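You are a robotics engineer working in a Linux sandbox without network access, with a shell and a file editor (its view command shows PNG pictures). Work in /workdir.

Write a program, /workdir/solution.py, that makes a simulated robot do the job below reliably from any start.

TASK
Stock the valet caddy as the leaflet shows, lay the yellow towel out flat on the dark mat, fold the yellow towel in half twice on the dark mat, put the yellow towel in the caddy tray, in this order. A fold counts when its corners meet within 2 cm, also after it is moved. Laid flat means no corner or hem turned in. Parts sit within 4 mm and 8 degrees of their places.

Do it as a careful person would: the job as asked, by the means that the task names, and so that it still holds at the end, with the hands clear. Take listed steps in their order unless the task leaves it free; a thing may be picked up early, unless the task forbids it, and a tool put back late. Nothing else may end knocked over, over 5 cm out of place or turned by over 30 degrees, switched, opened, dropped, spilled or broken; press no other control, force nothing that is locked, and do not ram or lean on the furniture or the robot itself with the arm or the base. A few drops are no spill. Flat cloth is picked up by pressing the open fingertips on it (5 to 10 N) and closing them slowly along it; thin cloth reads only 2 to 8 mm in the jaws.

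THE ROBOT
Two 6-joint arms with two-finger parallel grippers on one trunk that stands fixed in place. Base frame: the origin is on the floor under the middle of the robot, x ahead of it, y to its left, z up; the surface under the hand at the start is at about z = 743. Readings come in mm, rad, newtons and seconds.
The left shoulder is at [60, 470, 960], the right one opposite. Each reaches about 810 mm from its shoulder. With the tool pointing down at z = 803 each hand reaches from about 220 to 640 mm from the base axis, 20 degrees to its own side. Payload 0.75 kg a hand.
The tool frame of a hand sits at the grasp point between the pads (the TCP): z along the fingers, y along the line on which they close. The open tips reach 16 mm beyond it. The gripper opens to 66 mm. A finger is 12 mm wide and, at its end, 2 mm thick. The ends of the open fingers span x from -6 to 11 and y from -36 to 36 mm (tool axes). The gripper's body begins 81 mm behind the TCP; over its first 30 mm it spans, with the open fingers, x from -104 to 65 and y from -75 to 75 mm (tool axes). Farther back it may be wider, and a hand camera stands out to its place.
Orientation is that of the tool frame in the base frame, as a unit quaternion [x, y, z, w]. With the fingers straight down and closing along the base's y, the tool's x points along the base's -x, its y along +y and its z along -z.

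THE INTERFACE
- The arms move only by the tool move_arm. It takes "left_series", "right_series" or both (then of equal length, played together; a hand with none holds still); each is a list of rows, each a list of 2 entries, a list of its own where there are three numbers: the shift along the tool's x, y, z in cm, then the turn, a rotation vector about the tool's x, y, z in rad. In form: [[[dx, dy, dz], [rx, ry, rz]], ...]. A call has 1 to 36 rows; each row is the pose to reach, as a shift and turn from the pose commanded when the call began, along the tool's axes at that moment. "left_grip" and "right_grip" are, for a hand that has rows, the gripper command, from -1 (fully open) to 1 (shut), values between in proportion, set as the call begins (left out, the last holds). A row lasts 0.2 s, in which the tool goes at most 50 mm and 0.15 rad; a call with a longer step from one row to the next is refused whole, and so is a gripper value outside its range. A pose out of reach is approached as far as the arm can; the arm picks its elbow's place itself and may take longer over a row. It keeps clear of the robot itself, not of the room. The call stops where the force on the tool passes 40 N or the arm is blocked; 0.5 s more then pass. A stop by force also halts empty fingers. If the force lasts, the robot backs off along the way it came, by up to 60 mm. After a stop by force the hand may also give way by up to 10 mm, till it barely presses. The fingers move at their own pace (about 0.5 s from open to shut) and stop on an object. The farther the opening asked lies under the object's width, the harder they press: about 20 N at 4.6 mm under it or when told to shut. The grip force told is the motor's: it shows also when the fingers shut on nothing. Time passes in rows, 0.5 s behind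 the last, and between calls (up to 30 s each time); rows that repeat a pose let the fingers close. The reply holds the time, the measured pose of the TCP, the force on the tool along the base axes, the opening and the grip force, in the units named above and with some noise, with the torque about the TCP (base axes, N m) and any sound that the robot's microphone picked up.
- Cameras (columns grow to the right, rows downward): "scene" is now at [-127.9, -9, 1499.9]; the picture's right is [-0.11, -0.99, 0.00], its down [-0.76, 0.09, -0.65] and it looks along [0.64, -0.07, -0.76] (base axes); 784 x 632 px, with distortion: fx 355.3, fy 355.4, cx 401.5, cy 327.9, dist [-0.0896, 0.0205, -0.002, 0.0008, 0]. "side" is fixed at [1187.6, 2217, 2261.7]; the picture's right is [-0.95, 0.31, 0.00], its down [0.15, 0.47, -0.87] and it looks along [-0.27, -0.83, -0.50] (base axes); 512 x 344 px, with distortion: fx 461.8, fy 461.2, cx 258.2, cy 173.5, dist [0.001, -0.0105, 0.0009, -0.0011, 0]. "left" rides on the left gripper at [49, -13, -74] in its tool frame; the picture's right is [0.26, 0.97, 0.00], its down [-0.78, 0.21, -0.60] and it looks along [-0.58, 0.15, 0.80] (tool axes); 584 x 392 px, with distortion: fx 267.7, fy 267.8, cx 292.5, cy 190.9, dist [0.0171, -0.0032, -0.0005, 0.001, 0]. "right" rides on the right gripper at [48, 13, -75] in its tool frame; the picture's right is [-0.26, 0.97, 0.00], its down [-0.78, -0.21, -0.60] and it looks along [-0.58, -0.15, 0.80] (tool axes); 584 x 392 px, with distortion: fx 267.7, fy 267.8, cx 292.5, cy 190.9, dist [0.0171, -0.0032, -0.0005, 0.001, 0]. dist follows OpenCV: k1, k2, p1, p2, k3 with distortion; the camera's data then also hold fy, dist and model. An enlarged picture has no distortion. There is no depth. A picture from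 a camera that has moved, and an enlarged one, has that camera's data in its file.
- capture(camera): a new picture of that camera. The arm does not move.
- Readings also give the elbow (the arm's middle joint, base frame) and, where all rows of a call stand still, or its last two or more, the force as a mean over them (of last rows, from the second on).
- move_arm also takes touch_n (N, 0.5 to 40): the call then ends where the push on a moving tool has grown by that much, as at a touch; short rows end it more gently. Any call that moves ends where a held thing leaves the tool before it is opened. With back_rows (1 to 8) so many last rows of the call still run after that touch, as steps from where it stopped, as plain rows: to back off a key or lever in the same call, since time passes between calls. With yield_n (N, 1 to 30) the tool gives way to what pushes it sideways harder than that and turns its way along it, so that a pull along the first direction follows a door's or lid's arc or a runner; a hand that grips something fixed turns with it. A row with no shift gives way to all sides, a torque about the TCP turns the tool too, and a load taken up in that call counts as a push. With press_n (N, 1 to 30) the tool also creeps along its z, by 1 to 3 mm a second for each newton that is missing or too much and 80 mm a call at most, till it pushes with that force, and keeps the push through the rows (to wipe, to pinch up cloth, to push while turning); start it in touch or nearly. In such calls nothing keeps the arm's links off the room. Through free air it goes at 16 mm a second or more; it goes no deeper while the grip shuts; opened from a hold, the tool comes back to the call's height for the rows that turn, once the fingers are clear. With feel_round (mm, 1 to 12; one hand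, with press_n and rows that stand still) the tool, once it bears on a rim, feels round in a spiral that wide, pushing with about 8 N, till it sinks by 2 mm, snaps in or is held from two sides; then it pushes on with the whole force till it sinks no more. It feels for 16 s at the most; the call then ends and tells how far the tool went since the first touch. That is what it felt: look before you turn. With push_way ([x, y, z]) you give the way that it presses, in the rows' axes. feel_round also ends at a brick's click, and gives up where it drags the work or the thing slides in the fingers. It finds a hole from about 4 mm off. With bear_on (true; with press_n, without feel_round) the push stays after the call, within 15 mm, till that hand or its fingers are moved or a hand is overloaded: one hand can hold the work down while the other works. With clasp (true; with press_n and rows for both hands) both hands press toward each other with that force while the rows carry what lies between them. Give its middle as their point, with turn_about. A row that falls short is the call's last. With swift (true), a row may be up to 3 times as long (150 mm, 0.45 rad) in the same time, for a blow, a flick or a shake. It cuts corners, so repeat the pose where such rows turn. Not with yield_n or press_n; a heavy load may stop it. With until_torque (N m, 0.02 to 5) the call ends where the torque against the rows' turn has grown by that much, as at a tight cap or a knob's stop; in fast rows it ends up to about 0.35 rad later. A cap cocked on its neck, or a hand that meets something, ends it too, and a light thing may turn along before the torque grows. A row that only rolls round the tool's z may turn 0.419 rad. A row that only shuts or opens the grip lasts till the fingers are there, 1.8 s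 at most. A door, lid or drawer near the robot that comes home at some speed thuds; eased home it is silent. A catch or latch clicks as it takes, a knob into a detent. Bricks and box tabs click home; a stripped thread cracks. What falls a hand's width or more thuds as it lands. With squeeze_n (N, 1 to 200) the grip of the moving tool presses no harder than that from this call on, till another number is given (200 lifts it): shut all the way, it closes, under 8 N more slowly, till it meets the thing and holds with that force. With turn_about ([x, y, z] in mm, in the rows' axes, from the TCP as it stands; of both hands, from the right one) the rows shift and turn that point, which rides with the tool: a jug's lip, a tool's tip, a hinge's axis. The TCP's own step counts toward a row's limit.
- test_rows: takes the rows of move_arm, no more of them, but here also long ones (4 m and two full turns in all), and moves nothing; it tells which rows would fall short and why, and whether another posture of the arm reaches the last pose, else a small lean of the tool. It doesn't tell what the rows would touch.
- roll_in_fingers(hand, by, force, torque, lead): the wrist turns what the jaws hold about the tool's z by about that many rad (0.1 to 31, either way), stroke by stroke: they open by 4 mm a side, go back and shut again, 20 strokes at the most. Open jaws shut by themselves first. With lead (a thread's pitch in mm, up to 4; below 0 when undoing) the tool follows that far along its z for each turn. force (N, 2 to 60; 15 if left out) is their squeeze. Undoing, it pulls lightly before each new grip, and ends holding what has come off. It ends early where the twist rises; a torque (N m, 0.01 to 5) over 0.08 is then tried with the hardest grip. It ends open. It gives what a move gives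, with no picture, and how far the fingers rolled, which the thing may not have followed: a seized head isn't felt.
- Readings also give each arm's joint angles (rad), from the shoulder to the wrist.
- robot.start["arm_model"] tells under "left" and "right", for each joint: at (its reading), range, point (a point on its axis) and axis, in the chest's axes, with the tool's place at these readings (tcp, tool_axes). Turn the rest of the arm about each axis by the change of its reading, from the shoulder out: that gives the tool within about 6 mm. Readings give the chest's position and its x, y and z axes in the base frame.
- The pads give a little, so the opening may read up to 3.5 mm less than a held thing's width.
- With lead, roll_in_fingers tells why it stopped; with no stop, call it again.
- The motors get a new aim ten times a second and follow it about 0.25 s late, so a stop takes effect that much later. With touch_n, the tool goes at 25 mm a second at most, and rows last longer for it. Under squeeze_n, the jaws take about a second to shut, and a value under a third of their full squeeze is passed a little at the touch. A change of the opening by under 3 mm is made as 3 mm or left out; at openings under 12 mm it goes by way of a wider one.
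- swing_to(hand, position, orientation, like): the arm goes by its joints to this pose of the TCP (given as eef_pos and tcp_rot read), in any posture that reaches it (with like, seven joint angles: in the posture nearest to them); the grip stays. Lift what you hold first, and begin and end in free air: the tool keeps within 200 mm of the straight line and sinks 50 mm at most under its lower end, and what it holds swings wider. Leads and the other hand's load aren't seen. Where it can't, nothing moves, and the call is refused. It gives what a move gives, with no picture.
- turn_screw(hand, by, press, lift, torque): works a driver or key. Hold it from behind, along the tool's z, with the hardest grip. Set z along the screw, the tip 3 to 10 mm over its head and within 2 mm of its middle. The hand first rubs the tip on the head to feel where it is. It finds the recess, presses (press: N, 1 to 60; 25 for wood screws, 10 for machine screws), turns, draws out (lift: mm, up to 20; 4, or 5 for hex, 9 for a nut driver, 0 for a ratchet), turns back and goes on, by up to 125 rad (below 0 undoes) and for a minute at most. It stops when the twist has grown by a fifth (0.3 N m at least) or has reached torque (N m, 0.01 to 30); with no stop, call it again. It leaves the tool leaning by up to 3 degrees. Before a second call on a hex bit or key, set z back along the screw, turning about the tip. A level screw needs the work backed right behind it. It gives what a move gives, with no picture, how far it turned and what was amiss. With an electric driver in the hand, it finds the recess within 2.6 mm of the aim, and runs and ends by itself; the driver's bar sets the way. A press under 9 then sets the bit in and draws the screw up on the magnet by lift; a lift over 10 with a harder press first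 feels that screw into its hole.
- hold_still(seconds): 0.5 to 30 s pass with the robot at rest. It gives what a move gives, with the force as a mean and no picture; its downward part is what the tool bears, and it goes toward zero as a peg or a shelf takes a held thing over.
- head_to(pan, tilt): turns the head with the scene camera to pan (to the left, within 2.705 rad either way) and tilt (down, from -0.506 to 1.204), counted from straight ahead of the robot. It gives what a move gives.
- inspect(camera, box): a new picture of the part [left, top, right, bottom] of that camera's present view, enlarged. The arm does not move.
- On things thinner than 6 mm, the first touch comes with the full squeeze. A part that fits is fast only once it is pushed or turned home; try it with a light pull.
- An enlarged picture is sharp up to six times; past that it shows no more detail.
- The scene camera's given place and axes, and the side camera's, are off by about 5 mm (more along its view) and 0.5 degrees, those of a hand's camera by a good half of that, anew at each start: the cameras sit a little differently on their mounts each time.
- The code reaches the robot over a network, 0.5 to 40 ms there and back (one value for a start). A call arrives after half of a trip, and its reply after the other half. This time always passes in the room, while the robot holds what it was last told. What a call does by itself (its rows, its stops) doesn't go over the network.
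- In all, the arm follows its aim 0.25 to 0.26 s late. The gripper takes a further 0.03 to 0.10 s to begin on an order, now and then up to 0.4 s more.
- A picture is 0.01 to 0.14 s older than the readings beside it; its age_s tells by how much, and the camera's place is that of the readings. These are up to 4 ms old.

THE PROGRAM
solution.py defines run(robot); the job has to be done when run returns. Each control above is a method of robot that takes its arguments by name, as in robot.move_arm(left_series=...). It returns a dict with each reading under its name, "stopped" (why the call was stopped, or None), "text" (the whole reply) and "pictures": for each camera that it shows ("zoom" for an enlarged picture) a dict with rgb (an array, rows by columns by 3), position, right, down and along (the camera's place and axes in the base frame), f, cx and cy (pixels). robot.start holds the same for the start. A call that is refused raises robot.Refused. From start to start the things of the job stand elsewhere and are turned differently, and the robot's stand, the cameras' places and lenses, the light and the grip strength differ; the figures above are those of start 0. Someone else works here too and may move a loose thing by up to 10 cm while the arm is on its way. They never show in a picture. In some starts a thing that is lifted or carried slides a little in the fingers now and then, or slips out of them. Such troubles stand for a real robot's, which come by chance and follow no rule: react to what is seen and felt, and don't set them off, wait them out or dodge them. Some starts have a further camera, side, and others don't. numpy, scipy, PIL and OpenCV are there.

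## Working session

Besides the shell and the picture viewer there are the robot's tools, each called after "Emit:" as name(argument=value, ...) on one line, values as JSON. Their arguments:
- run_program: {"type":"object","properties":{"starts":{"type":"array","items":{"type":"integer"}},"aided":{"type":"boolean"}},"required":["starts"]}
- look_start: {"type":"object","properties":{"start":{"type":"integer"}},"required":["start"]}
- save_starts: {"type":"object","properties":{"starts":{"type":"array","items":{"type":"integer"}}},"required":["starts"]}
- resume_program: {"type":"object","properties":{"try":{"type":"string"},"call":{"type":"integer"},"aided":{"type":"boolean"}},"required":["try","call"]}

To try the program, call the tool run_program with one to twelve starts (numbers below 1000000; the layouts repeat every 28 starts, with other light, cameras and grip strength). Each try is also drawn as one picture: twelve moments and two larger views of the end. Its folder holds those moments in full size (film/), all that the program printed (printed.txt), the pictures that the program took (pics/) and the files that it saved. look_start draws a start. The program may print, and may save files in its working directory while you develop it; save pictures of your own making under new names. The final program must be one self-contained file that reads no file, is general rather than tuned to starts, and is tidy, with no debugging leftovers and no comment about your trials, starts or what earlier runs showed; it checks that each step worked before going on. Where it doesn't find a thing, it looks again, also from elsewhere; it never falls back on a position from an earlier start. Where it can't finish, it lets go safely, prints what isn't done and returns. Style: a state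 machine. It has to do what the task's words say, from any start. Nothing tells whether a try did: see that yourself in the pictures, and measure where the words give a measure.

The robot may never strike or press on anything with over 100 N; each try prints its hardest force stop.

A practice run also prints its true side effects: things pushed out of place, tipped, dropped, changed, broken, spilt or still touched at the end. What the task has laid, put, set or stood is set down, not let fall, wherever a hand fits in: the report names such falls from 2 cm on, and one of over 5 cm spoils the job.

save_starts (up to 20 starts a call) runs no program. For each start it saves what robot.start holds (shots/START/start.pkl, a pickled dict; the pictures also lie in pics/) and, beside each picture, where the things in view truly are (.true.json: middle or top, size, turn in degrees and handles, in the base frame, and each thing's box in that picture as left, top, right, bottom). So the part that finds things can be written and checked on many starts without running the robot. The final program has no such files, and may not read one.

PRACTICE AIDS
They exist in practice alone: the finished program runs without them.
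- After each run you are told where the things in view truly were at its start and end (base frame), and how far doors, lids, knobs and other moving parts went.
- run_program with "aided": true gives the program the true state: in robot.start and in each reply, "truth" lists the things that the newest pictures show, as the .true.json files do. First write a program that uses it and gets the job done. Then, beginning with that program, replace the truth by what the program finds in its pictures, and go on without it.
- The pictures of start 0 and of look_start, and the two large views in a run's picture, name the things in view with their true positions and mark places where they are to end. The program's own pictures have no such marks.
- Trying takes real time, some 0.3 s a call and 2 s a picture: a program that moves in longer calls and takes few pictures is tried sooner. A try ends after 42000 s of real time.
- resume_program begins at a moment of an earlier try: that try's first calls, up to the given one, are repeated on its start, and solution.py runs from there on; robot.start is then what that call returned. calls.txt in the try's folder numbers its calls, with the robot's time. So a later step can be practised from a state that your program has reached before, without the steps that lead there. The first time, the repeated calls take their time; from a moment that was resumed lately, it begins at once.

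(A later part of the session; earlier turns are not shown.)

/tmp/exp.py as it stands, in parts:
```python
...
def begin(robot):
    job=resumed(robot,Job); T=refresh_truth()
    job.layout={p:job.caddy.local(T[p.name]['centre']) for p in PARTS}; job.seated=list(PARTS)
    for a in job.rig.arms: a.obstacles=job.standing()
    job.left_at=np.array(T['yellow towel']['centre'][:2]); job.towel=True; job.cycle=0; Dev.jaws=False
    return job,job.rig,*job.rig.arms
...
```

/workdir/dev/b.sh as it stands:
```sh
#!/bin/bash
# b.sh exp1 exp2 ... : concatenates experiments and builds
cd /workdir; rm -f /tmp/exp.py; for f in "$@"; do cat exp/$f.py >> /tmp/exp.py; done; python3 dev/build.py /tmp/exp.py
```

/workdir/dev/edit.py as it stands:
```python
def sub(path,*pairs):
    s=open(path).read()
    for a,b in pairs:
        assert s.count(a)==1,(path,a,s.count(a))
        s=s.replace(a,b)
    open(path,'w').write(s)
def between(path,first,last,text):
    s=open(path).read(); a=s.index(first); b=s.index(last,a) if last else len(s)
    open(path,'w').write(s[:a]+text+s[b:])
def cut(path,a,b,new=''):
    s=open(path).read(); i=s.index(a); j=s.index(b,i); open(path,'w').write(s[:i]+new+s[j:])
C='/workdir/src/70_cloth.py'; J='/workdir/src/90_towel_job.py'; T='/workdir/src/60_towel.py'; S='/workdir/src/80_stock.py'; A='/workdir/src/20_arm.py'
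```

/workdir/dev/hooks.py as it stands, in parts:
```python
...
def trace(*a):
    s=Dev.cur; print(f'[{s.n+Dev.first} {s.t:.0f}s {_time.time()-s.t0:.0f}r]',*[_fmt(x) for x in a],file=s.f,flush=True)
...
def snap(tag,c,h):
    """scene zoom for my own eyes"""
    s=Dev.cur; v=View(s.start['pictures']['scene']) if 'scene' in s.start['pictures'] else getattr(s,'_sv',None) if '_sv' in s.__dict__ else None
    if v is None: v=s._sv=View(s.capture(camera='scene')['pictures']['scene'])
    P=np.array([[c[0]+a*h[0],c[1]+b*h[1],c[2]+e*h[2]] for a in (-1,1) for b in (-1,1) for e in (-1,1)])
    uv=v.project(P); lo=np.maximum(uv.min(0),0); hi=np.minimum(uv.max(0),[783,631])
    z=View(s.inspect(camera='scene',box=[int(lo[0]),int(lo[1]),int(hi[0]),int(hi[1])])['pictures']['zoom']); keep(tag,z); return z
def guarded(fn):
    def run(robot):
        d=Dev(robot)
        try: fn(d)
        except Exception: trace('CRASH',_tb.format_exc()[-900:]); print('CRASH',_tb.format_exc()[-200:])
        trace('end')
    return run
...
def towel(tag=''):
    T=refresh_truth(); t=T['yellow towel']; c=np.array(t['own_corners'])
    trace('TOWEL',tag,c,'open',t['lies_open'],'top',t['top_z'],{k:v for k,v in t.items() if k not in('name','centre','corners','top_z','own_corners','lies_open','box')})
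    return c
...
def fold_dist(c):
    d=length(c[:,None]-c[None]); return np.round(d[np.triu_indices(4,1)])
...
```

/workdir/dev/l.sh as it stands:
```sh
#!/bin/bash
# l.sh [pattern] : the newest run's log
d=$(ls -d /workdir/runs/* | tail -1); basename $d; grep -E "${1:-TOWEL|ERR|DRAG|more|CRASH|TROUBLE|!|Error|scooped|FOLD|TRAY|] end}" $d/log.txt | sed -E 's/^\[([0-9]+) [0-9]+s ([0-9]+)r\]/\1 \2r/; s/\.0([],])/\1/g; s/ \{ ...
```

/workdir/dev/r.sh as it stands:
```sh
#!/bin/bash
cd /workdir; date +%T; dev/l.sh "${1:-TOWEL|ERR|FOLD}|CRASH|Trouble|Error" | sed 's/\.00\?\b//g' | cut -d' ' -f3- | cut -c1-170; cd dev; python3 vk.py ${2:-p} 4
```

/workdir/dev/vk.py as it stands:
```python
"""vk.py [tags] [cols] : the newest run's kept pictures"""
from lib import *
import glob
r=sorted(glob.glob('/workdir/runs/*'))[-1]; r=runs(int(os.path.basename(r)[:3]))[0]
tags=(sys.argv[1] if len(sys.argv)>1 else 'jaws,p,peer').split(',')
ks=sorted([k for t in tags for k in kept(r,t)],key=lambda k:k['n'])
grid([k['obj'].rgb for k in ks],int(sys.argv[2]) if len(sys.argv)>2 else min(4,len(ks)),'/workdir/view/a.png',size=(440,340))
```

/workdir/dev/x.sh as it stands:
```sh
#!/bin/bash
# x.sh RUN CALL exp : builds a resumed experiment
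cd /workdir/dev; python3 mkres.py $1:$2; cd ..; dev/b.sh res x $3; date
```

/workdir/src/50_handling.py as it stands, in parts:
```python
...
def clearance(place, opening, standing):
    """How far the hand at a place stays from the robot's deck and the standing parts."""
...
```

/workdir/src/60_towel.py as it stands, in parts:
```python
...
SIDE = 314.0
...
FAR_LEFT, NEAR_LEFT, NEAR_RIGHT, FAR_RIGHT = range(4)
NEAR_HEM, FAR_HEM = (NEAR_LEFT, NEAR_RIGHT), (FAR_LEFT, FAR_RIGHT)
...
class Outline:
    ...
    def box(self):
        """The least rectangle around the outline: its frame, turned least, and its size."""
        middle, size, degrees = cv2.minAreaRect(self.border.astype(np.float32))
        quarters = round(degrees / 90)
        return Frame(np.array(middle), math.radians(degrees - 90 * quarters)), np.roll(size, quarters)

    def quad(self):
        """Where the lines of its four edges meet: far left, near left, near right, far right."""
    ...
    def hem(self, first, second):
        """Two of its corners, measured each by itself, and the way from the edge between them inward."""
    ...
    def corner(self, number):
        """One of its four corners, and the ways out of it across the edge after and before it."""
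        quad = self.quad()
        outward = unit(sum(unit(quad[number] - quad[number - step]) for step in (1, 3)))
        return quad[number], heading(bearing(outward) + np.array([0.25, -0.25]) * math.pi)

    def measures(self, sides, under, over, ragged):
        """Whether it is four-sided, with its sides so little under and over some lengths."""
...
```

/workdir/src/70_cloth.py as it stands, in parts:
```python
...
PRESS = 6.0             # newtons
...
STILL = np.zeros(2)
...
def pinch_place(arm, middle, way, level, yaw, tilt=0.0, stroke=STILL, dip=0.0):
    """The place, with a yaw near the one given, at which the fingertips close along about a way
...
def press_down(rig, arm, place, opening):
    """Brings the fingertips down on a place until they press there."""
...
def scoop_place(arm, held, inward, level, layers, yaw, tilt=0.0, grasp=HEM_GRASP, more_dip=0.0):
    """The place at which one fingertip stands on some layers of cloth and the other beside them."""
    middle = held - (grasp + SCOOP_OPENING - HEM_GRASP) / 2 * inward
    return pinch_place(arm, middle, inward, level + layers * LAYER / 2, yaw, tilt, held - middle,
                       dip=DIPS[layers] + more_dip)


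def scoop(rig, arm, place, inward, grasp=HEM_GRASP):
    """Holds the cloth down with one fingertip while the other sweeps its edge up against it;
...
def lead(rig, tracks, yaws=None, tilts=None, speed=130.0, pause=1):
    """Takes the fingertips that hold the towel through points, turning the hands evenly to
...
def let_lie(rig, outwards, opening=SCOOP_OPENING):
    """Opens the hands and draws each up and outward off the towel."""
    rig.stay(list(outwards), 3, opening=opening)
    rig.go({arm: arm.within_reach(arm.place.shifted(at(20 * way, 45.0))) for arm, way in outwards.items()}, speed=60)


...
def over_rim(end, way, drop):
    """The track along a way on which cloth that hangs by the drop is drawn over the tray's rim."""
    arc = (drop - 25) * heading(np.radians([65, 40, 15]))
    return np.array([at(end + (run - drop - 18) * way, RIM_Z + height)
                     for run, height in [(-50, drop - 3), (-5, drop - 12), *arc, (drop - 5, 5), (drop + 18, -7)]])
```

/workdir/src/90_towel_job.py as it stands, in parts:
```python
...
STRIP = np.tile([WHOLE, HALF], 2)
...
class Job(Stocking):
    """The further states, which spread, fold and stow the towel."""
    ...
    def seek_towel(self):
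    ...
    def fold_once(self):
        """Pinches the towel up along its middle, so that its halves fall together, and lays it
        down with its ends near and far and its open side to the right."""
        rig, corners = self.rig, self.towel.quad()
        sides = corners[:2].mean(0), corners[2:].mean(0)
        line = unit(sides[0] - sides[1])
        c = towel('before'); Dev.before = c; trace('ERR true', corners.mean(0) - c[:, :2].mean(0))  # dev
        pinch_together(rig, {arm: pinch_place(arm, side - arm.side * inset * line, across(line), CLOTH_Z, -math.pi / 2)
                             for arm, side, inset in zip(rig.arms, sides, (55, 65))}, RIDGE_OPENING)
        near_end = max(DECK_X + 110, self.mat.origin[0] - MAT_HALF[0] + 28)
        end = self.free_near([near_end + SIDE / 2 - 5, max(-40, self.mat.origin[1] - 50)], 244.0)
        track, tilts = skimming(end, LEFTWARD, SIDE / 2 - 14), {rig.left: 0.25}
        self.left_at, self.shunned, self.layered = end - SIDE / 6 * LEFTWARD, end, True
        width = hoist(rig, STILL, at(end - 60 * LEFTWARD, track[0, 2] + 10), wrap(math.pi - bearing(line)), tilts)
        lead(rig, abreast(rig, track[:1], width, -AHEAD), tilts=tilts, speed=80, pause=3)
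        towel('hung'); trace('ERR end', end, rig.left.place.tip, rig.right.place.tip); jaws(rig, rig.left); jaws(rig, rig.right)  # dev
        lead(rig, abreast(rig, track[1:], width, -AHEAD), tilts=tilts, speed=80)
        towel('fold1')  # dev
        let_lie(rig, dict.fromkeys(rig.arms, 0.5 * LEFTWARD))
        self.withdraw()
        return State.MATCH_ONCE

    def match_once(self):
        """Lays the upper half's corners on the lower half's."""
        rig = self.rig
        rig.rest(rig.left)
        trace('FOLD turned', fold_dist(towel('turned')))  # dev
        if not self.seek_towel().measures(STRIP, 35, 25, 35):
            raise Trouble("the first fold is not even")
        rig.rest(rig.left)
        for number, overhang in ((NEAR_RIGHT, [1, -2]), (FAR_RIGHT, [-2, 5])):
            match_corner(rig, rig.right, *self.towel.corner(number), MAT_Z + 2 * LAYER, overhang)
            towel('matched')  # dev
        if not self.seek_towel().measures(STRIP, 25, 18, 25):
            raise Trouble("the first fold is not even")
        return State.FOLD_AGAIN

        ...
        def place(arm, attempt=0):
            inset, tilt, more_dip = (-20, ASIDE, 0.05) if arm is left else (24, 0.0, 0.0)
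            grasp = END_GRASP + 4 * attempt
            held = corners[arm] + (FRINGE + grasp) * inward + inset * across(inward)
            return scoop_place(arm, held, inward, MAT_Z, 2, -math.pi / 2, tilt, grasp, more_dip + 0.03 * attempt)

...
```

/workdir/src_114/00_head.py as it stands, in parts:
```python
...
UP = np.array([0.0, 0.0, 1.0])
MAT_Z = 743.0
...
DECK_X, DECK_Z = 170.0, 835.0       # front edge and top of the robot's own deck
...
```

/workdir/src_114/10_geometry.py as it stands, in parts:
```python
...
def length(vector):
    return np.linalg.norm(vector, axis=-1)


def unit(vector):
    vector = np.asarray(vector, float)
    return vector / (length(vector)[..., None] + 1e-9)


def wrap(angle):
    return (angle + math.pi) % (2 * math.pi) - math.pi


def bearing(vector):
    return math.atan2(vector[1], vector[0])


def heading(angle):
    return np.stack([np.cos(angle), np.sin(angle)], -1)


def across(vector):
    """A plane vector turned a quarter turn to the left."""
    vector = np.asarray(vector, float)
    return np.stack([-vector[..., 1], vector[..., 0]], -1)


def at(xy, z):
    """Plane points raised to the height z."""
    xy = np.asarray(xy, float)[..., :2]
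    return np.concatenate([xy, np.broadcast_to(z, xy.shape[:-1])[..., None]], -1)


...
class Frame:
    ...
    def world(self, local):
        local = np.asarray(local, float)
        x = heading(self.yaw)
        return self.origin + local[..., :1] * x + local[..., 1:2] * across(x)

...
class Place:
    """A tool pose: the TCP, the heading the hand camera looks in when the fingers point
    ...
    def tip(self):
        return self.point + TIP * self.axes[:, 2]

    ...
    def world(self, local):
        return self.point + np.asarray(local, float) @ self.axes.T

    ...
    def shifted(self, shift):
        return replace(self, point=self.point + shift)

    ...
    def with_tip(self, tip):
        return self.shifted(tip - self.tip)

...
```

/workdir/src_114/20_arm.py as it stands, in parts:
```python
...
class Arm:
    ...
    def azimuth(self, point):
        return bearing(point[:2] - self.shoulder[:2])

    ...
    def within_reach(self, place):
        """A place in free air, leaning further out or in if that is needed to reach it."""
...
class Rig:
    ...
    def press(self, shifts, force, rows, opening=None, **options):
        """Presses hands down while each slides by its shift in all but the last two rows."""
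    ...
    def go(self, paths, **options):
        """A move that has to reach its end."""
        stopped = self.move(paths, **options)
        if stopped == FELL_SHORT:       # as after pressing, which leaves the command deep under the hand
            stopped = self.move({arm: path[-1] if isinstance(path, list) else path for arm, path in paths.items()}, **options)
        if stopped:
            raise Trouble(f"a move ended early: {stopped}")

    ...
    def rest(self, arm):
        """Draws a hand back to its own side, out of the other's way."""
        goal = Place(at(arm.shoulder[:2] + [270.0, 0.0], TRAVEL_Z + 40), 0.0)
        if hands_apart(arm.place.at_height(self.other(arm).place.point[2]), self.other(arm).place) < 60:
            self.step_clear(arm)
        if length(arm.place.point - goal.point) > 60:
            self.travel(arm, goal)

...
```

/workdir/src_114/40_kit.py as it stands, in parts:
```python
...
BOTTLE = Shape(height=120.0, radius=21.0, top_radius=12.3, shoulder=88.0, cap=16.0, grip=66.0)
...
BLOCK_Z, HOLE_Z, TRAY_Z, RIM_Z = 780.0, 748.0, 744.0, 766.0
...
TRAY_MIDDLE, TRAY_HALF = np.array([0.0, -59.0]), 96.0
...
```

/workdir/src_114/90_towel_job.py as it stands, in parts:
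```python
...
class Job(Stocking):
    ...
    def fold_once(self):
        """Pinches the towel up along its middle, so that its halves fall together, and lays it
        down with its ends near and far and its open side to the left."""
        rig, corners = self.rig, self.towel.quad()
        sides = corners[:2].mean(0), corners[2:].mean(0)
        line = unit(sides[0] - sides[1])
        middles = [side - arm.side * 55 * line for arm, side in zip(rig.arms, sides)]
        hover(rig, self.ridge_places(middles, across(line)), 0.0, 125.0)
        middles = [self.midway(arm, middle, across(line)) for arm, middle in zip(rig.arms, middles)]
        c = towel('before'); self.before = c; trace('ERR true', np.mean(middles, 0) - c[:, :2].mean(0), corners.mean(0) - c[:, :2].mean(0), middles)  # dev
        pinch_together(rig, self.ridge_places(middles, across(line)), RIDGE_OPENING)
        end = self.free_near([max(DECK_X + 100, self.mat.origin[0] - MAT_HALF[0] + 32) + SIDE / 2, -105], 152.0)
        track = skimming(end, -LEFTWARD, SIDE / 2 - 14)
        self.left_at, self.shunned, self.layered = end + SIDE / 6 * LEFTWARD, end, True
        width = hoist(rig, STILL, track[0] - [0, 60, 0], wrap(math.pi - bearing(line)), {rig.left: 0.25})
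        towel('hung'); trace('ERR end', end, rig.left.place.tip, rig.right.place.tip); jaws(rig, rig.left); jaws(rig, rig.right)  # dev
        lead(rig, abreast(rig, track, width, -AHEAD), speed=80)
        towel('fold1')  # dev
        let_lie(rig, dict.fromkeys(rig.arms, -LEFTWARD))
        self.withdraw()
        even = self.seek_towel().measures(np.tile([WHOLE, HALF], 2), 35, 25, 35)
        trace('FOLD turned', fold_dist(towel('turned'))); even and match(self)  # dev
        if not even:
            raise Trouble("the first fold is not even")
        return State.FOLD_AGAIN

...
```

View /workdir/view/a.png

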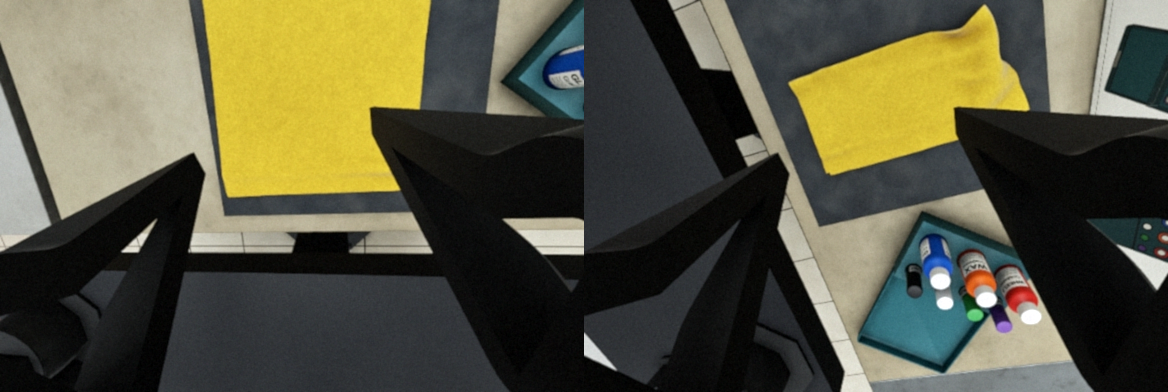

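```bash
cd /workdir; grep -h "ERR shut" runs/11[0-4]_*/log.txt | awk '{printf "%s ", $NF}'; echo; sed -n '/== FOLD_ONCE/,/TOWEL hung/p' runs/115_start292/log.txt | cut -c1-140; grep -h "TOWEL hung" runs/113_*/log.txt | cut -d' ' -f6 | sed 's/\.0//g'; ls runs/115_start292/film runs/115_start292/pics | head -40 | tr '\n' ' '
```

```text
[2.10,2.10] [2.10,2.10] [2.10,2.10] [1.90,2.20] [2.20,1.90] [2.20,1.90] [2.30,2.30] [2.20,2.20] [2.20,8.90] [1.90,1.90] [2.80,2.00] [2.00,2.00] [2.10,2.10] [2.10,2.10] [2.10,2.00] [2.10,2.10] [2.00,2.00] [2.30,2.00] [1.90,1.90] [2.00,2.70] [2.00,2.10] [2.20,2.10] [9.20,2.10] [5.80,8.50] [2.20,2.50] 
[458 713s 10r] == FOLD_ONCE
[458 713s 10r] SAVED job
[459 713s 11r] TOWEL before [[589.0,127.0,747.0],[577.0,-190.0,746.0],[274.0,-181.0,744.0],[273.0,135.0,744.0]] open 1.00 top 757.00 {}
[459 713s 11r] ERR true [0.9,5.6]
[463 727s 20r]   down [0.3,-0.6,18.2] [0.14,-2.05]
[464 728s 21r]   down [0.0,-0.3,10.2] [1.75,-3.25]
[465 730s 23r]   down [-1.13,0.97,1.88] [-2.31,1.17]
[466 731s 27r]   pressed [429.2,85.1,745.3] [-3.3,4.7,11.4]
[468 734s 36r]   down [1.1,-0.2,20.7] [3.41,2.18]
[469 735s 41r]   down [-1.3,0.4,9.8] [5.1,-0.0]
[470 736s 45r]   down [0.14,-0.07,2.73] [3.81,-4.39]
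[471 738s 52r]   pressed [427.0,-116.9,745.0] [-11.8,-10.8,10.7]
[472 740s 57r] ERR landed [-1.92,1.88,0.77] [-0.24,-0.32,0.45]
[473 744s 75r] ERR shut [-1.17,0.72,0.98] [3.2,2.2,0.84] [2.00,6.00]
[477 756s 117r] TOWEL hung [[302.0,-229.0,760.0],[568.0,-191.0,780.0],[587.0,-198.0,788.0],[313.0,-248.0,771.0]] open 0.13 top 939.00 {}
[[288,44,773],[602,29,783],[601,5,782],[308,23,766]]
[[284,30,782],[591,10,774],[594,-2,776],[294,18,768]]
[[289,40,773],[591,43,791],[581,0,774],[308,16,769]]
[[288,7,787],[292,40,774],[580,41,781],[575,30,793]]
[[584,22,775],[303,17,773],[291,47,772],[585,24,774]]
[[290,21,764],[589,16,777],[591,-1,778],[301,8,762]]
[[305,54,766],[292,44,768],[581,4,775],[580,20,776]]
[[276,20,769],[585,5,775],[584,-11,777],[285,-4,774]]
[[274,40,772],[285,-1,772],[580,-5,776],[586,29,791]]
[[273,24,776],[580,33,775],[576,25,775],[287,-11,781]]
[[279,58,780],[574,42,785],[580,13,781],[281,10,792]]
[[571,37,765],[303,74,785],[286,43,781],[571,32,791]]
[[286,29,769],[599,17,779],[596,2,778],[342,-7,773]]
[[281,14,768],[579,-6,777],[586,17,782],[284,29,779]]
[[301,70,777],[306,59,770],[591,12,781],[587,34,788]]
runs/115_start292/film: 00_0s.png 01_41s.png 02_94s.png 03_138s.png 04_191s.png 05_268s.png 06_409s.png 07_567s.png 08_699s.png 09_714s.png 10_756s.png 11_774s.png  runs/115_start292/pics: 497_scene.json 497_scene.png 498_left.json 498_left.png 499_right.json 499_right.png 500_scene.json 500_scene.png 502_right.json 502_right.png 504_right.json 504_right.png 506_right.json 506_right.png 507_scene.json 507_scene.png 508_scene.json 508_scene.png 509_zoom.json 509_zoom.png 510_scene.json 510_scene.png 529_scene.json 529_scene.png 531_scene.json 
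```

View /workdir/runs/115_start292/film.png

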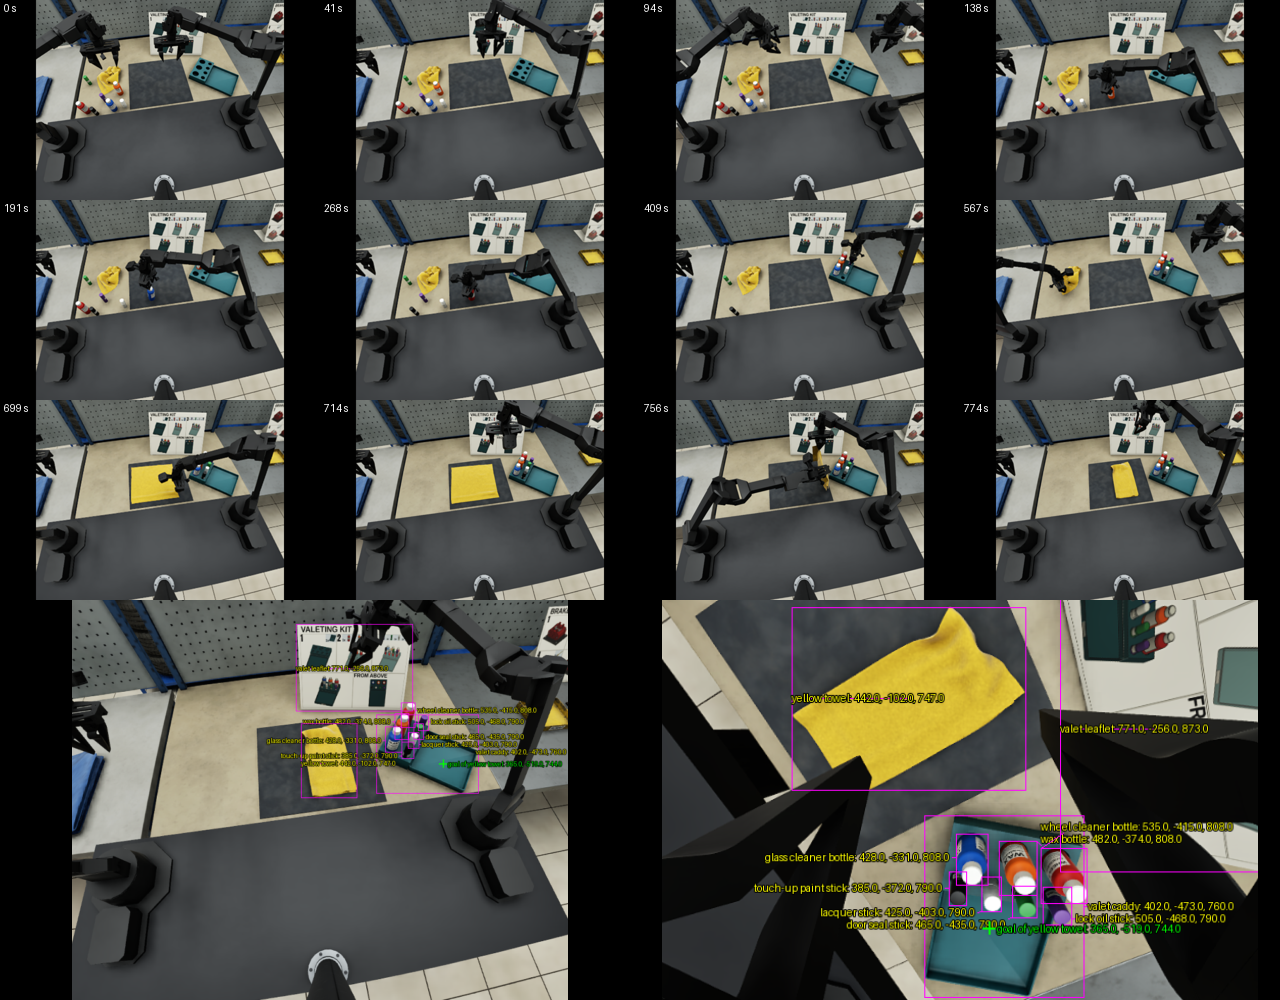

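```bash
cd /workdir; cat > /tmp/e1.py <<'EOF'
import sys; sys.path.insert(0,'dev')
from edit import *
sub(J,("arm.side * inset * line","arm.side * 50 * line"),("for arm, side, inset in zip(rig.arms, sides, (55, 65))","for arm, side in zip(rig.arms, sides)"),("near_end + SIDE / 2 - 5","near_end + SIDE / 2"),("MAT_HALF[0] + 28","MAT_HALF[0] + 25"),("DECK_X + 110","DECK_X + 105"),("measures(STRIP, 35, 25, 35)","measures(STRIP, 45, 25, 35)"))
EOF
python3 /tmp/e1.py; cd dev; python3 dry2.py -f 0 25 | cut -c1-150; cd ..; dev/x.sh 113_start292 446 x7
```

```text
q 1 0 0 [485.0, -110.0] ok 9 [451. -69.] {'O': 1.02, 'A': 0.55}
25 [435.0, 40.0] FOLD_ONCE Trouble('the right hand does not reach [545.  17. 771.]') [('fold_once', 247), ('lead', 242), ('within_reach', 144)]
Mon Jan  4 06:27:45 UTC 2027
```

Emit:
resume_program(try="113_start292", call=446, aided=true)

```text
start 292: the program ran to its end; ended at 995 s after 206 calls; force stops 0; side effects: none; picture: runs/116_start292/film.png
truly, at the start (base frame, mm): valet caddy middle [402.0, -473.0, 760.0], turned -39.0 degrees; glass cleaner bottle middle [254.0, 250.0, 800.0], turned -56.0 degrees; wax bottle middle [371.0, 210.0, 800.0], turned -97.0 degrees; wheel cleaner bottle middle [263.0, 426.0, 800.0], turned 154.0 degrees; touch-up paint stick middle [235.0, 361.0, 782.0], turned 161.0 degrees; lacquer stick middle [261.0, 180.0, 782.0], turned 65.0 degrees; door seal stick middle [488.0, 434.0, 782.0], turned -55.0 degrees; lock oil stick middle [323.0, 308.0, 782.0], turned 12.0 degrees; yellow towel middle [526.0, 283.0, 758.0], its own corners [[506.0, 312.0, 742.0], [609.0, 226.0, 760.0], [596.0, 243.0, 778.0], [374.0, 334.0, 741.0]], 30% lying open; dark mat top [435.0, -60.0, 743.0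], turned -90.0 degrees; caddy tray top [365.0, -519.0, 744.0], turned -39.0 degrees
truly, at the end (base frame, mm): valet caddy middle [402.0, -473.0, 760.0], turned -39.0 degrees; glass cleaner bottle middle [428.0, -331.0, 808.0], turned -106.0 degrees; wax bottle middle [482.0, -374.0, 808.0], turned -178.0 degrees; wheel cleaner bottle middle [535.0, -415.0, 808.0], turned -157.0 degrees; touch-up paint stick middle [385.0, -372.0, 790.0], turned 136.0 degrees; lacquer stick middle [425.0, -403.0, 790.0], turned 57.0 degrees; door seal stick middle [465.0, -435.0, 790.0], turned -128.0 degrees; lock oil stick middle [505.0, -468.0, 790.0], turned -31.0 degrees; yellow towel middle [341.0, -476.0, 758.0], its own corners [[267.0, -547.0, 751.0], [320.0, -393.0, 741.0], [270.0, -407.0, 741.0], [251.0, -523.0, 745.0]], 29% lying open; dark mat top [435.0, -60.0, 743.0], turned -90.0 degrees; caddy tray top [365.0, -519.0, 744.0], turned -39.0 degrees
CRASH ~~~~~~~~~~~~~~~~~~~~~~~~~^^
  File "solution.py", line 2440, in check_tray
    raise Trouble("the towel does not lie folded in the tray")
<run_path>.Trouble: the towel does not lie folded in the tray
```

```bash
cd /workdir; dev/r.sh "==|SWEEP|ERR|FOLD|FINAL|TRAY|measures|LAID" p
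```

```text
06:38:10
116_start292
== FIND_TOWEL
measures [429.1,-21.5] -0.03 [3.8,3.1,-11.5,-3.3] rag 6.86 area 1.03
measures [429.1,-21.5] -0.03 [3.8,3.1,-11.5,-3.3] rag 6.86 area 1.03
== FOLD_ONCE
ERR true [0.8,5.7]
ERR landed [-1.59,1.38,0.76] [-0.94,-0.24,0.74]
ERR shut [-0.83,0.17,0.77] [-0.47,1.01,0.56] [2,2.20]
ERR end [432,-40] [322.4,-211.3,904.8] [540.9,-212.2,919.1]
== MATCH_ONCE
FOLD turned [315,317,8,6,308,310]
measures [440.4,-88.9] 0.04 [-6.4,3.1,7.4,-18.1] rag 13.54 area 0.51
SWEEP [0,0] reach [34.6,37.7] edge [0,0] L3(37,29,9) L4(34,37,1)
SWEEP [7.1,7.1] reach [34,33.4] edge [6.4,2.8] L3(37,29,12) L4(27,30,1)
SWEEP [-9.6,13.6] reach [42.4,32.7] edge [-1.8,8.7] L3(37,30,6) L4(43,24,1)
SWEEP end [-2.44,2.61] [-0.23,2.98] L3(36,30,8) L4(36,35,1)
SWEEP [0,0] reach [36.1,48.7] edge [0,0] L1(33,38,1) L2(26,54,1)
SWEEP [10,5] reach [30.5,47] edge [4.37,3.32] L1(23,33,1) L2(27,49,1)
SWEEP [4.5,10.3] reach [32.3,46.8] edge [0.6,8.4] L1(29,28,1) L2(27,50,1)
SWEEP [9.9,-8.6] reach [32.5,49.1] edge [6.2,-8.1] L1(23,47,1) L2(31,49,4)
SWEEP [7,-17.9] reach [33.2,53.6] edge [4.1,-13] L1(26,56,1) L2(33,46,8)
SWEEP end [3.6,-7.2] [3.6,-6.1] L1(29,45,1) L2(32,46,6)
measures [440.3,-86.2] 0.05 [-6.1,2.7,3.4,-4.5] rag 8.25 area 0.52
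== FOLD_AGAIN
ERR scooped right 3.20
ERR scooped left 10.80
ERR held [32.1,22.3] [31.8,-20.1] [10.80,3.20]
ERR lower [455.6,-166.4] [455.9,-179.3]
ERR tips [0.15,-1.41,1.88] [-0.41,0.46,0.09]
== MATCH_AGAIN
measures [371.3,-102.5] -0 [-0.5,2.9,7.4,-1.8] rag 8.46 area 0.28
FOLD rough [22,25,19,18,10,9]
SWEEP [0,0] reach [45.7,41.9] edge [0,0] L1(41,27,1) L2(37,44,1) L3(45,36,5) L4(31,29,10)
SWEEP [6.1,5.7] reach [41.7,37] edge [2.08,0.77] L1(35,21,1) L2(31,39,1) L3(40,32,5) L4(31,27,12)
SWEEP [13,11.6] reach [40.8,34.1] edge [8.1,3.8] L1(28,15,1) L2(26,36,1) L3(38,32,8) L4(31,27,10)
SWEEP end [4.1,6.9] [2.8,7.9] L1(37,20,1) L2(34,42,1) L3(46,37,5) L4(31,28,12)
measures [380.9,-103.7] -0.03 [-5.6,1.7,8.8,4.8] rag 8.58 area 0.28
FOLD2 [14,12,14,23,19,12]
== STOW
LAID 1 0 4.03 0
FOLD held [14,12,14,23,21,13] 7 -0
FOLD in [163,140,29,52,147,118]
== CHECK_TRAY
TRAY [-49,13.2] [163,140,29,52,147,118]
measures [330.1,-474.8] 0.61 [-9.4,38.9,16.7,64.7] rag 35.66 area 0.31
measures [330.1,-474.8] 0.61 [-9.4,38.9,16.7,64.7] rag 35.66 area 0.31
CRASH Traceback (most recent call last):
  trace('==',st.name); save_job(job); st=getattr(job,st.name.lower())(); job.shot()
  raise Trouble("the towel does not lie folded in the tray")
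towel does not lie folded in the tray
```

```bash
cd /workdir; cat > dev/uv.py <<'EOF'
"""uv.py RUN [starts]: corner offsets per step. u toward the open long side, v toward the open end (outward positive)"""
import sys,re,glob,numpy as np,math,os
run=sys.argv[1]; starts=sys.argv[2:] or sorted((d.split('start')[1] for d in glob.glob(f'/workdir/runs/{run}_start*')),key=int)
f=lambda d:'(%d,%d,%d)'%tuple(np.round(d))
TAGS=os.environ.get('TAGS','turned,matched,held,smoothed,fold2,held3,hang4,tray,tidied').split(',')
for s in starts:
    order=None; out=[]; laid=None; frame=0; last=''
    for l in open(f'/workdir/runs/{run}_start{s}/log.txt'):
        if 'LAID' in l: laid=float(l.split()[-2])
        if 'FRAME' in l: frame=float(l.split()[-1])
        if 'TROUBLE' in l and order is not None: out.append('!'+l.split('TROUBLE')[1].strip()[-25:])
        if 'VARIANT' in l: out.append('<'+l.split('VARIANT')[1].strip()+'>')
        if '== FIND_TOWEL' in l: order=None
        m=re.search(r'TOWEL (\S+) (\[\[.*?\]\])',l)
        if not m: continue
        c=np.array(eval(m[2])); tag=m[1]
        if tag=='before':
            d=c[:,:2]-c[:,:2].mean(0); order=[int((d@w).argmax()) for w in ([1,-1],[-1,-1],[-1,1],[1,1])]; out.append('\n'+s+'@'+l[1:].split()[0]); laid=None; frame=0
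        if order is None or tag not in TAGS: continue
        L=c[order]
        if tag==last=='matched': out.pop()
        last=tag
        if tag in('fold1','turned','matched','held'):
            v=(L[0]-L[3])[:2]; v/=np.linalg.norm(v); u=np.array([v[1],-v[0]]); R=np.array([[*u,0],[*v,0],[0,0,1]])
            out.append(f'{tag} {f(R@(L[1]-L[0]))}{f(R@(L[2]-L[3])*[1,-1,1])}')
        else:
            a=laid if laid is not None and tag in('in','tray','tidied','hang4') else frame
            R=np.array([[math.sin(a),-math.cos(a),0],[math.cos(a),math.sin(a),0],[0,0,1]])
            out.append(('\n   ' if tag in('smoothed','held3') else '')+f'{tag} '+''.join(f(R@(p-L[1])) for p in L[[0,2,3]])+'=%d'%np.linalg.norm(L[:,None]-L,axis=-1).max())
    if out: print(' '.join(out).lstrip('\n'))
EOF
python3 dev/uv.py 116; sed -n '/== STOW/,/== CHECK/p' runs/116_start292/log.txt | cut -c1-150; grep -n "==" runs/116_start292/log.txt | cut -c1-50
```

```text
292@459 turned (6,2,1)(3,-7,2) matched (5,4,1)(7,-8,1) held (4,4,1)(2,-2,5) 
   smoothed (-17,4,0)(-8,8,3)(-14,-5,7)=17 fold2 (-23,3,0)(-5,11,1)(-11,-1,5)=23 
   held3 (-23,3,0)(-4,12,1)(-11,0,5)=23 tray (-30,-42,0)(-58,102,4)(-86,111,10)=163
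[624 945s 493r] == STOW
[624 945s 493r] SAVED job
[626 948s 496r] caddy 0.52 [399.0,-469.0]
[628 951s 498r] caddy contrast 0.28
[628 951s 498r] LAID 1 0.00 4.03 0
[631 960s 505r]   down [-0.5,-0.1,20.7] [2.45,0.7]
[632 961s 506r]   down [0.3,0.9,10.5] [5.1,6.4]
[633 962s 508r]   down [-0.46,-0.22,3.39] [5.4,6.2]
[634 964s 509r]   pressed [379.9,-43.4,750.1] [2.2,3.9,10.5]
[635 966s 516r]   pinched [375.1,-70.1,745.9] 18.50
[636 967s 520r]   scooped [379.1,-73.5] [-1.3,-3.62] 7.00
[637 967s 521r] TOWEL held3 [[449.0,-181.0,749.0],[453.0,-169.0,744.0],[449.0,-192.0,744.0],[461.0,-188.0,745.0]] open 0.23 top 794.00 {}
[637 967s 521r] FOLD held [14.0,12.0,14.0,23.0,21.0,13.0] 7.00 -0.00
[642 985s 569r] TOWEL in [[267.0,-547.0,751.0],[320.0,-393.0,741.0],[270.0,-407.0,741.0],[251.0,-523.0,745.0]] open 0.28 top 796.00 {}
[642 985s 569r] FOLD in [163.0,140.0,29.0,52.0,147.0,118.0]
[645 988s 575r] == CHECK_TRAY
3:[449 708s 1r] == FIND_TOWEL
8:[458 713s 10r] == FOLD_ONCE
25:[483 766s 131r] == MATCH_ONCE
60:[548 838s 273r] == FOLD_AGAIN
83:[578 886s 368r] == MATCH_AGAIN
116:[624 945s 493r] == STOW
131:[645 988s 575r] == CHECK_TRAY
142:    trace('==',st.name); save_job(job); st=get
```

View /workdir/view/a.png

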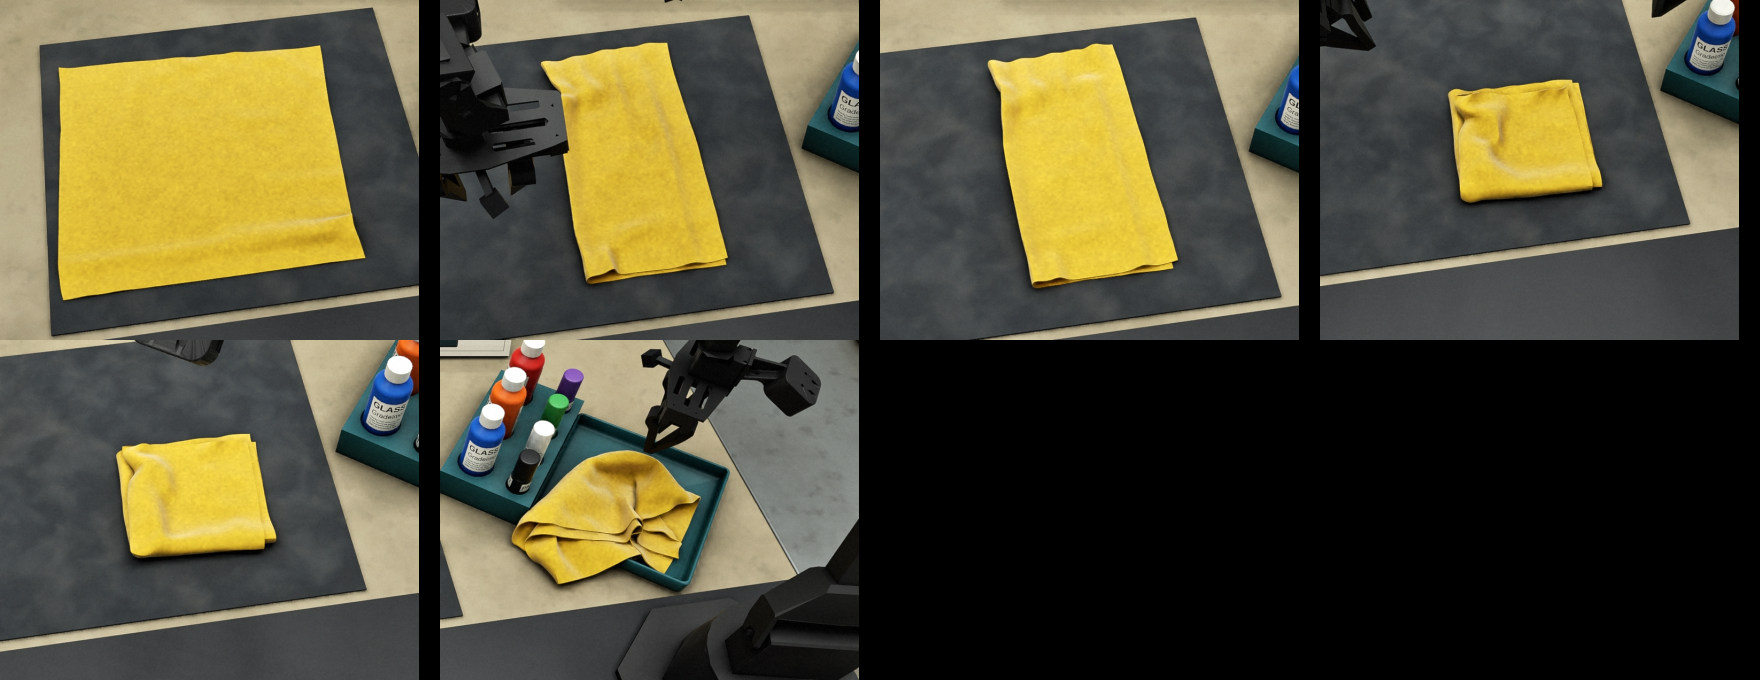

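```bash
cd /workdir; grep -h "FOLD held" runs/113_*/log.txt | awk '{printf "%s ", $NF}'; cat > exp/x8.py <<'EOF'
Job.shot=lambda j: snap('p',at(j.left_at,760.),(150,150,20))
MODE='squeeze'; D=33.
def main(robot):
    job,rig,L,R=begin(robot); arm=R; job.seek_towel(); rig.rest(L)
    q=job.towel.quad(); c0=towel('p0'); F0=job.towel.box()[0]
    apex,outs=job.towel.corner(NEAR_LEFT); inward=-unit(outs.sum(0)); size=SIDE/2*2**.5
    if MODE=='side': cs,inward=job.towel.hem(*NEAR_HEM); apex=np.mean(cs,0); size=SIDE/2
    held=apex+D*inward; drop=size-D; best=None
    for ang in ((.25,.75) if MODE!='side' else (0,.5,1)):
        way=heading(job.caddy.yaw+ang*math.pi); end=job.caddy.world(TRAY_MIDDLE)+(length(held-q.mean(0))+4)*way; turn=wrap(bearing(-way)-bearing(inward))
        for roll in (-1.5,1.5):
            y0=arm.azimuth(held)+roll
            g=pinch_place(arm,held,across(inward),MAT_Z+2,y0) if MODE=='squeeze' else scoop_place(arm,held,inward,MAT_Z,4,y0,grasp=D)
            if not g: continue
            yaw=arm.azimuth(end)+wrap(g.yaw+turn-arm.azimuth(end)); last=Place(np.zeros(3),yaw).with_tip(at(end,TRAY_Z+14))
            cost=abs(yaw-g.yaw)+3*abs(g.tilt)+9*(clearance(last,38,arm.obstacles)<5)+9*(abs(yaw-arm.azimuth(end))>2.7)+9*((end-(drop+70)*way)[0]<DECK_X+45)
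            if best is None or cost<best[0]: best=(cost,g,last,way,turn)
    cost,g,last,way,turn=best; trace('ERR plan',cost,g.yaw,g.tilt,last.yaw,way)
    if MODE=='squeeze':
        press_down(rig,arm,g,66.); rig.press({arm:STILL},PRESS,rows=11,opening=0.,squeeze_n=16); rig.go({arm:arm.place.shifted(10*UP)},speed=50)
    else: held=scoop(rig,arm,g,inward,D)
    def rel(tag,a):
        c=towel(tag); M=np.array([[math.sin(a),-math.cos(a),0],[math.cos(a),math.sin(a),0],[0,0,1]]); P=c[ORDER]
        trace('ERR',tag,(P-P[1])[[0,2,3]]@M.T,fold_dist(c).max(),arm.width)
    rel('held',F0.yaw); job.shot()
    track=over_rim(last.tip[:2],way,drop); high=HOLE_Z+BOTTLE.height+drop+45
    track[:,0]=track[:,0].clip(DECK_X+50)
    if MODE!='side': track[:2,2]-=[10,22]
    job.left_at=job.caddy.world(TRAY_MIDDLE)
    lead(rig,{arm:[at(held+20*inward,MAT_Z+.5*drop),at(held+.6*drop*inward,MAT_Z+drop),at(held+.6*drop*inward,high)]},speed=90)
    snap('p',arm.place.tip-80*UP,(110,110,110))
    lead(rig,{arm:[at(track[0],high)]},{arm:last.yaw},speed=100)
    lead(rig,{arm:track[:1]},pause=3); snap('p',arm.place.tip-80*UP,(110,110,110))
    lead(rig,{arm:track[1:]},speed=70); let_lie(rig,{arm:way}); rel('tray',F0.yaw+turn)
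    rig.go({arm:arm.within_reach(Place(at([300,-650],1000.),arm.place.yaw))}); job.shot()
ORDER=[1,2,3,0]
run=guarded(main)
EOF
dev/x.sh 116_start292 624 x8
```

```text
5.60 3.00 6.50 3.00 10.00 7.90 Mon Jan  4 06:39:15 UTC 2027
```

Emit:
resume_program(try="116_start292", call=624, aided=true)

```text
start 292: the program ran to its end; ended at 993 s after 31 calls; force stops 0; side effects: none; picture: runs/117_start292/film.png
truly, at the start (base frame, mm): valet caddy middle [402.0, -473.0, 760.0], turned -39.0 degrees; glass cleaner bottle middle [254.0, 250.0, 800.0], turned -56.0 degrees; wax bottle middle [371.0, 210.0, 800.0], turned -97.0 degrees; wheel cleaner bottle middle [263.0, 426.0, 800.0], turned 154.0 degrees; touch-up paint stick middle [235.0, 361.0, 782.0], turned 161.0 degrees; lacquer stick middle [261.0, 180.0, 782.0], turned 65.0 degrees; door seal stick middle [488.0, 434.0, 782.0], turned -55.0 degrees; lock oil stick middle [323.0, 308.0, 782.0], turned 12.0 degrees; yellow towel middle [526.0, 283.0, 758.0], its own corners [[506.0, 312.0, 742.0], [609.0, 226.0, 760.0], [596.0, 243.0, 778.0], [374.0, 334.0, 741.0]], 30% lying open; dark mat top [435.0, -60.0, 743.0], turned -90.0 degrees; caddy tray top [365.0, -519.0, 744.0], turned -39.0 degrees
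truly, at the end (base frame, mm): valet caddy middle [402.0, -473.0, 760.0], turned -39.0 degrees; glass cleaner bottle middle [428.0, -331.0, 808.0], turned -106.0 degrees; wax bottle middle [482.0, -374.0, 808.0], turned -178.0 degrees; wheel cleaner bottle middle [535.0, -415.0, 808.0], turned -157.0 degrees; touch-up paint stick middle [385.0, -372.0, 790.0], turned 136.0 degrees; lacquer stick middle [425.0, -403.0, 790.0], turned 57.0 degrees; door seal stick middle [465.0, -435.0, 790.0], turned -128.0 degrees; lock oil stick middle [505.0, -468.0, 790.0], turned -31.0 degrees; yellow towel middle [363.0, -500.0, 762.0], its own corners [[381.0, -572.0, 750.0], [358.0, -587.0, 753.0], [385.0, -576.0, 747.0], [389.0, -573.0, 750.0]], 17% lying open; dark mat top [435.0, -60.0, 743.0], turned -90.0 degrees; caddy tray top [365.0, -519.0, 744.0], turned -39.0 degrees
```

```bash
cd /workdir; dev/r.sh "ERR" p
```

```text
06:50:50
117_start292
ERR plan 9.63 2.31 -0 1.68 [-0.11,0.99]
ERR held [[-21.3,6.2,0],[-6.3,6.8,1],[-11.8,-4.5,5]] 22 4.80
ERR tray [[25.3,-14.4,6],[-4.8,1.3,3],[-0.7,-5.6,3]] 34 37.80
```

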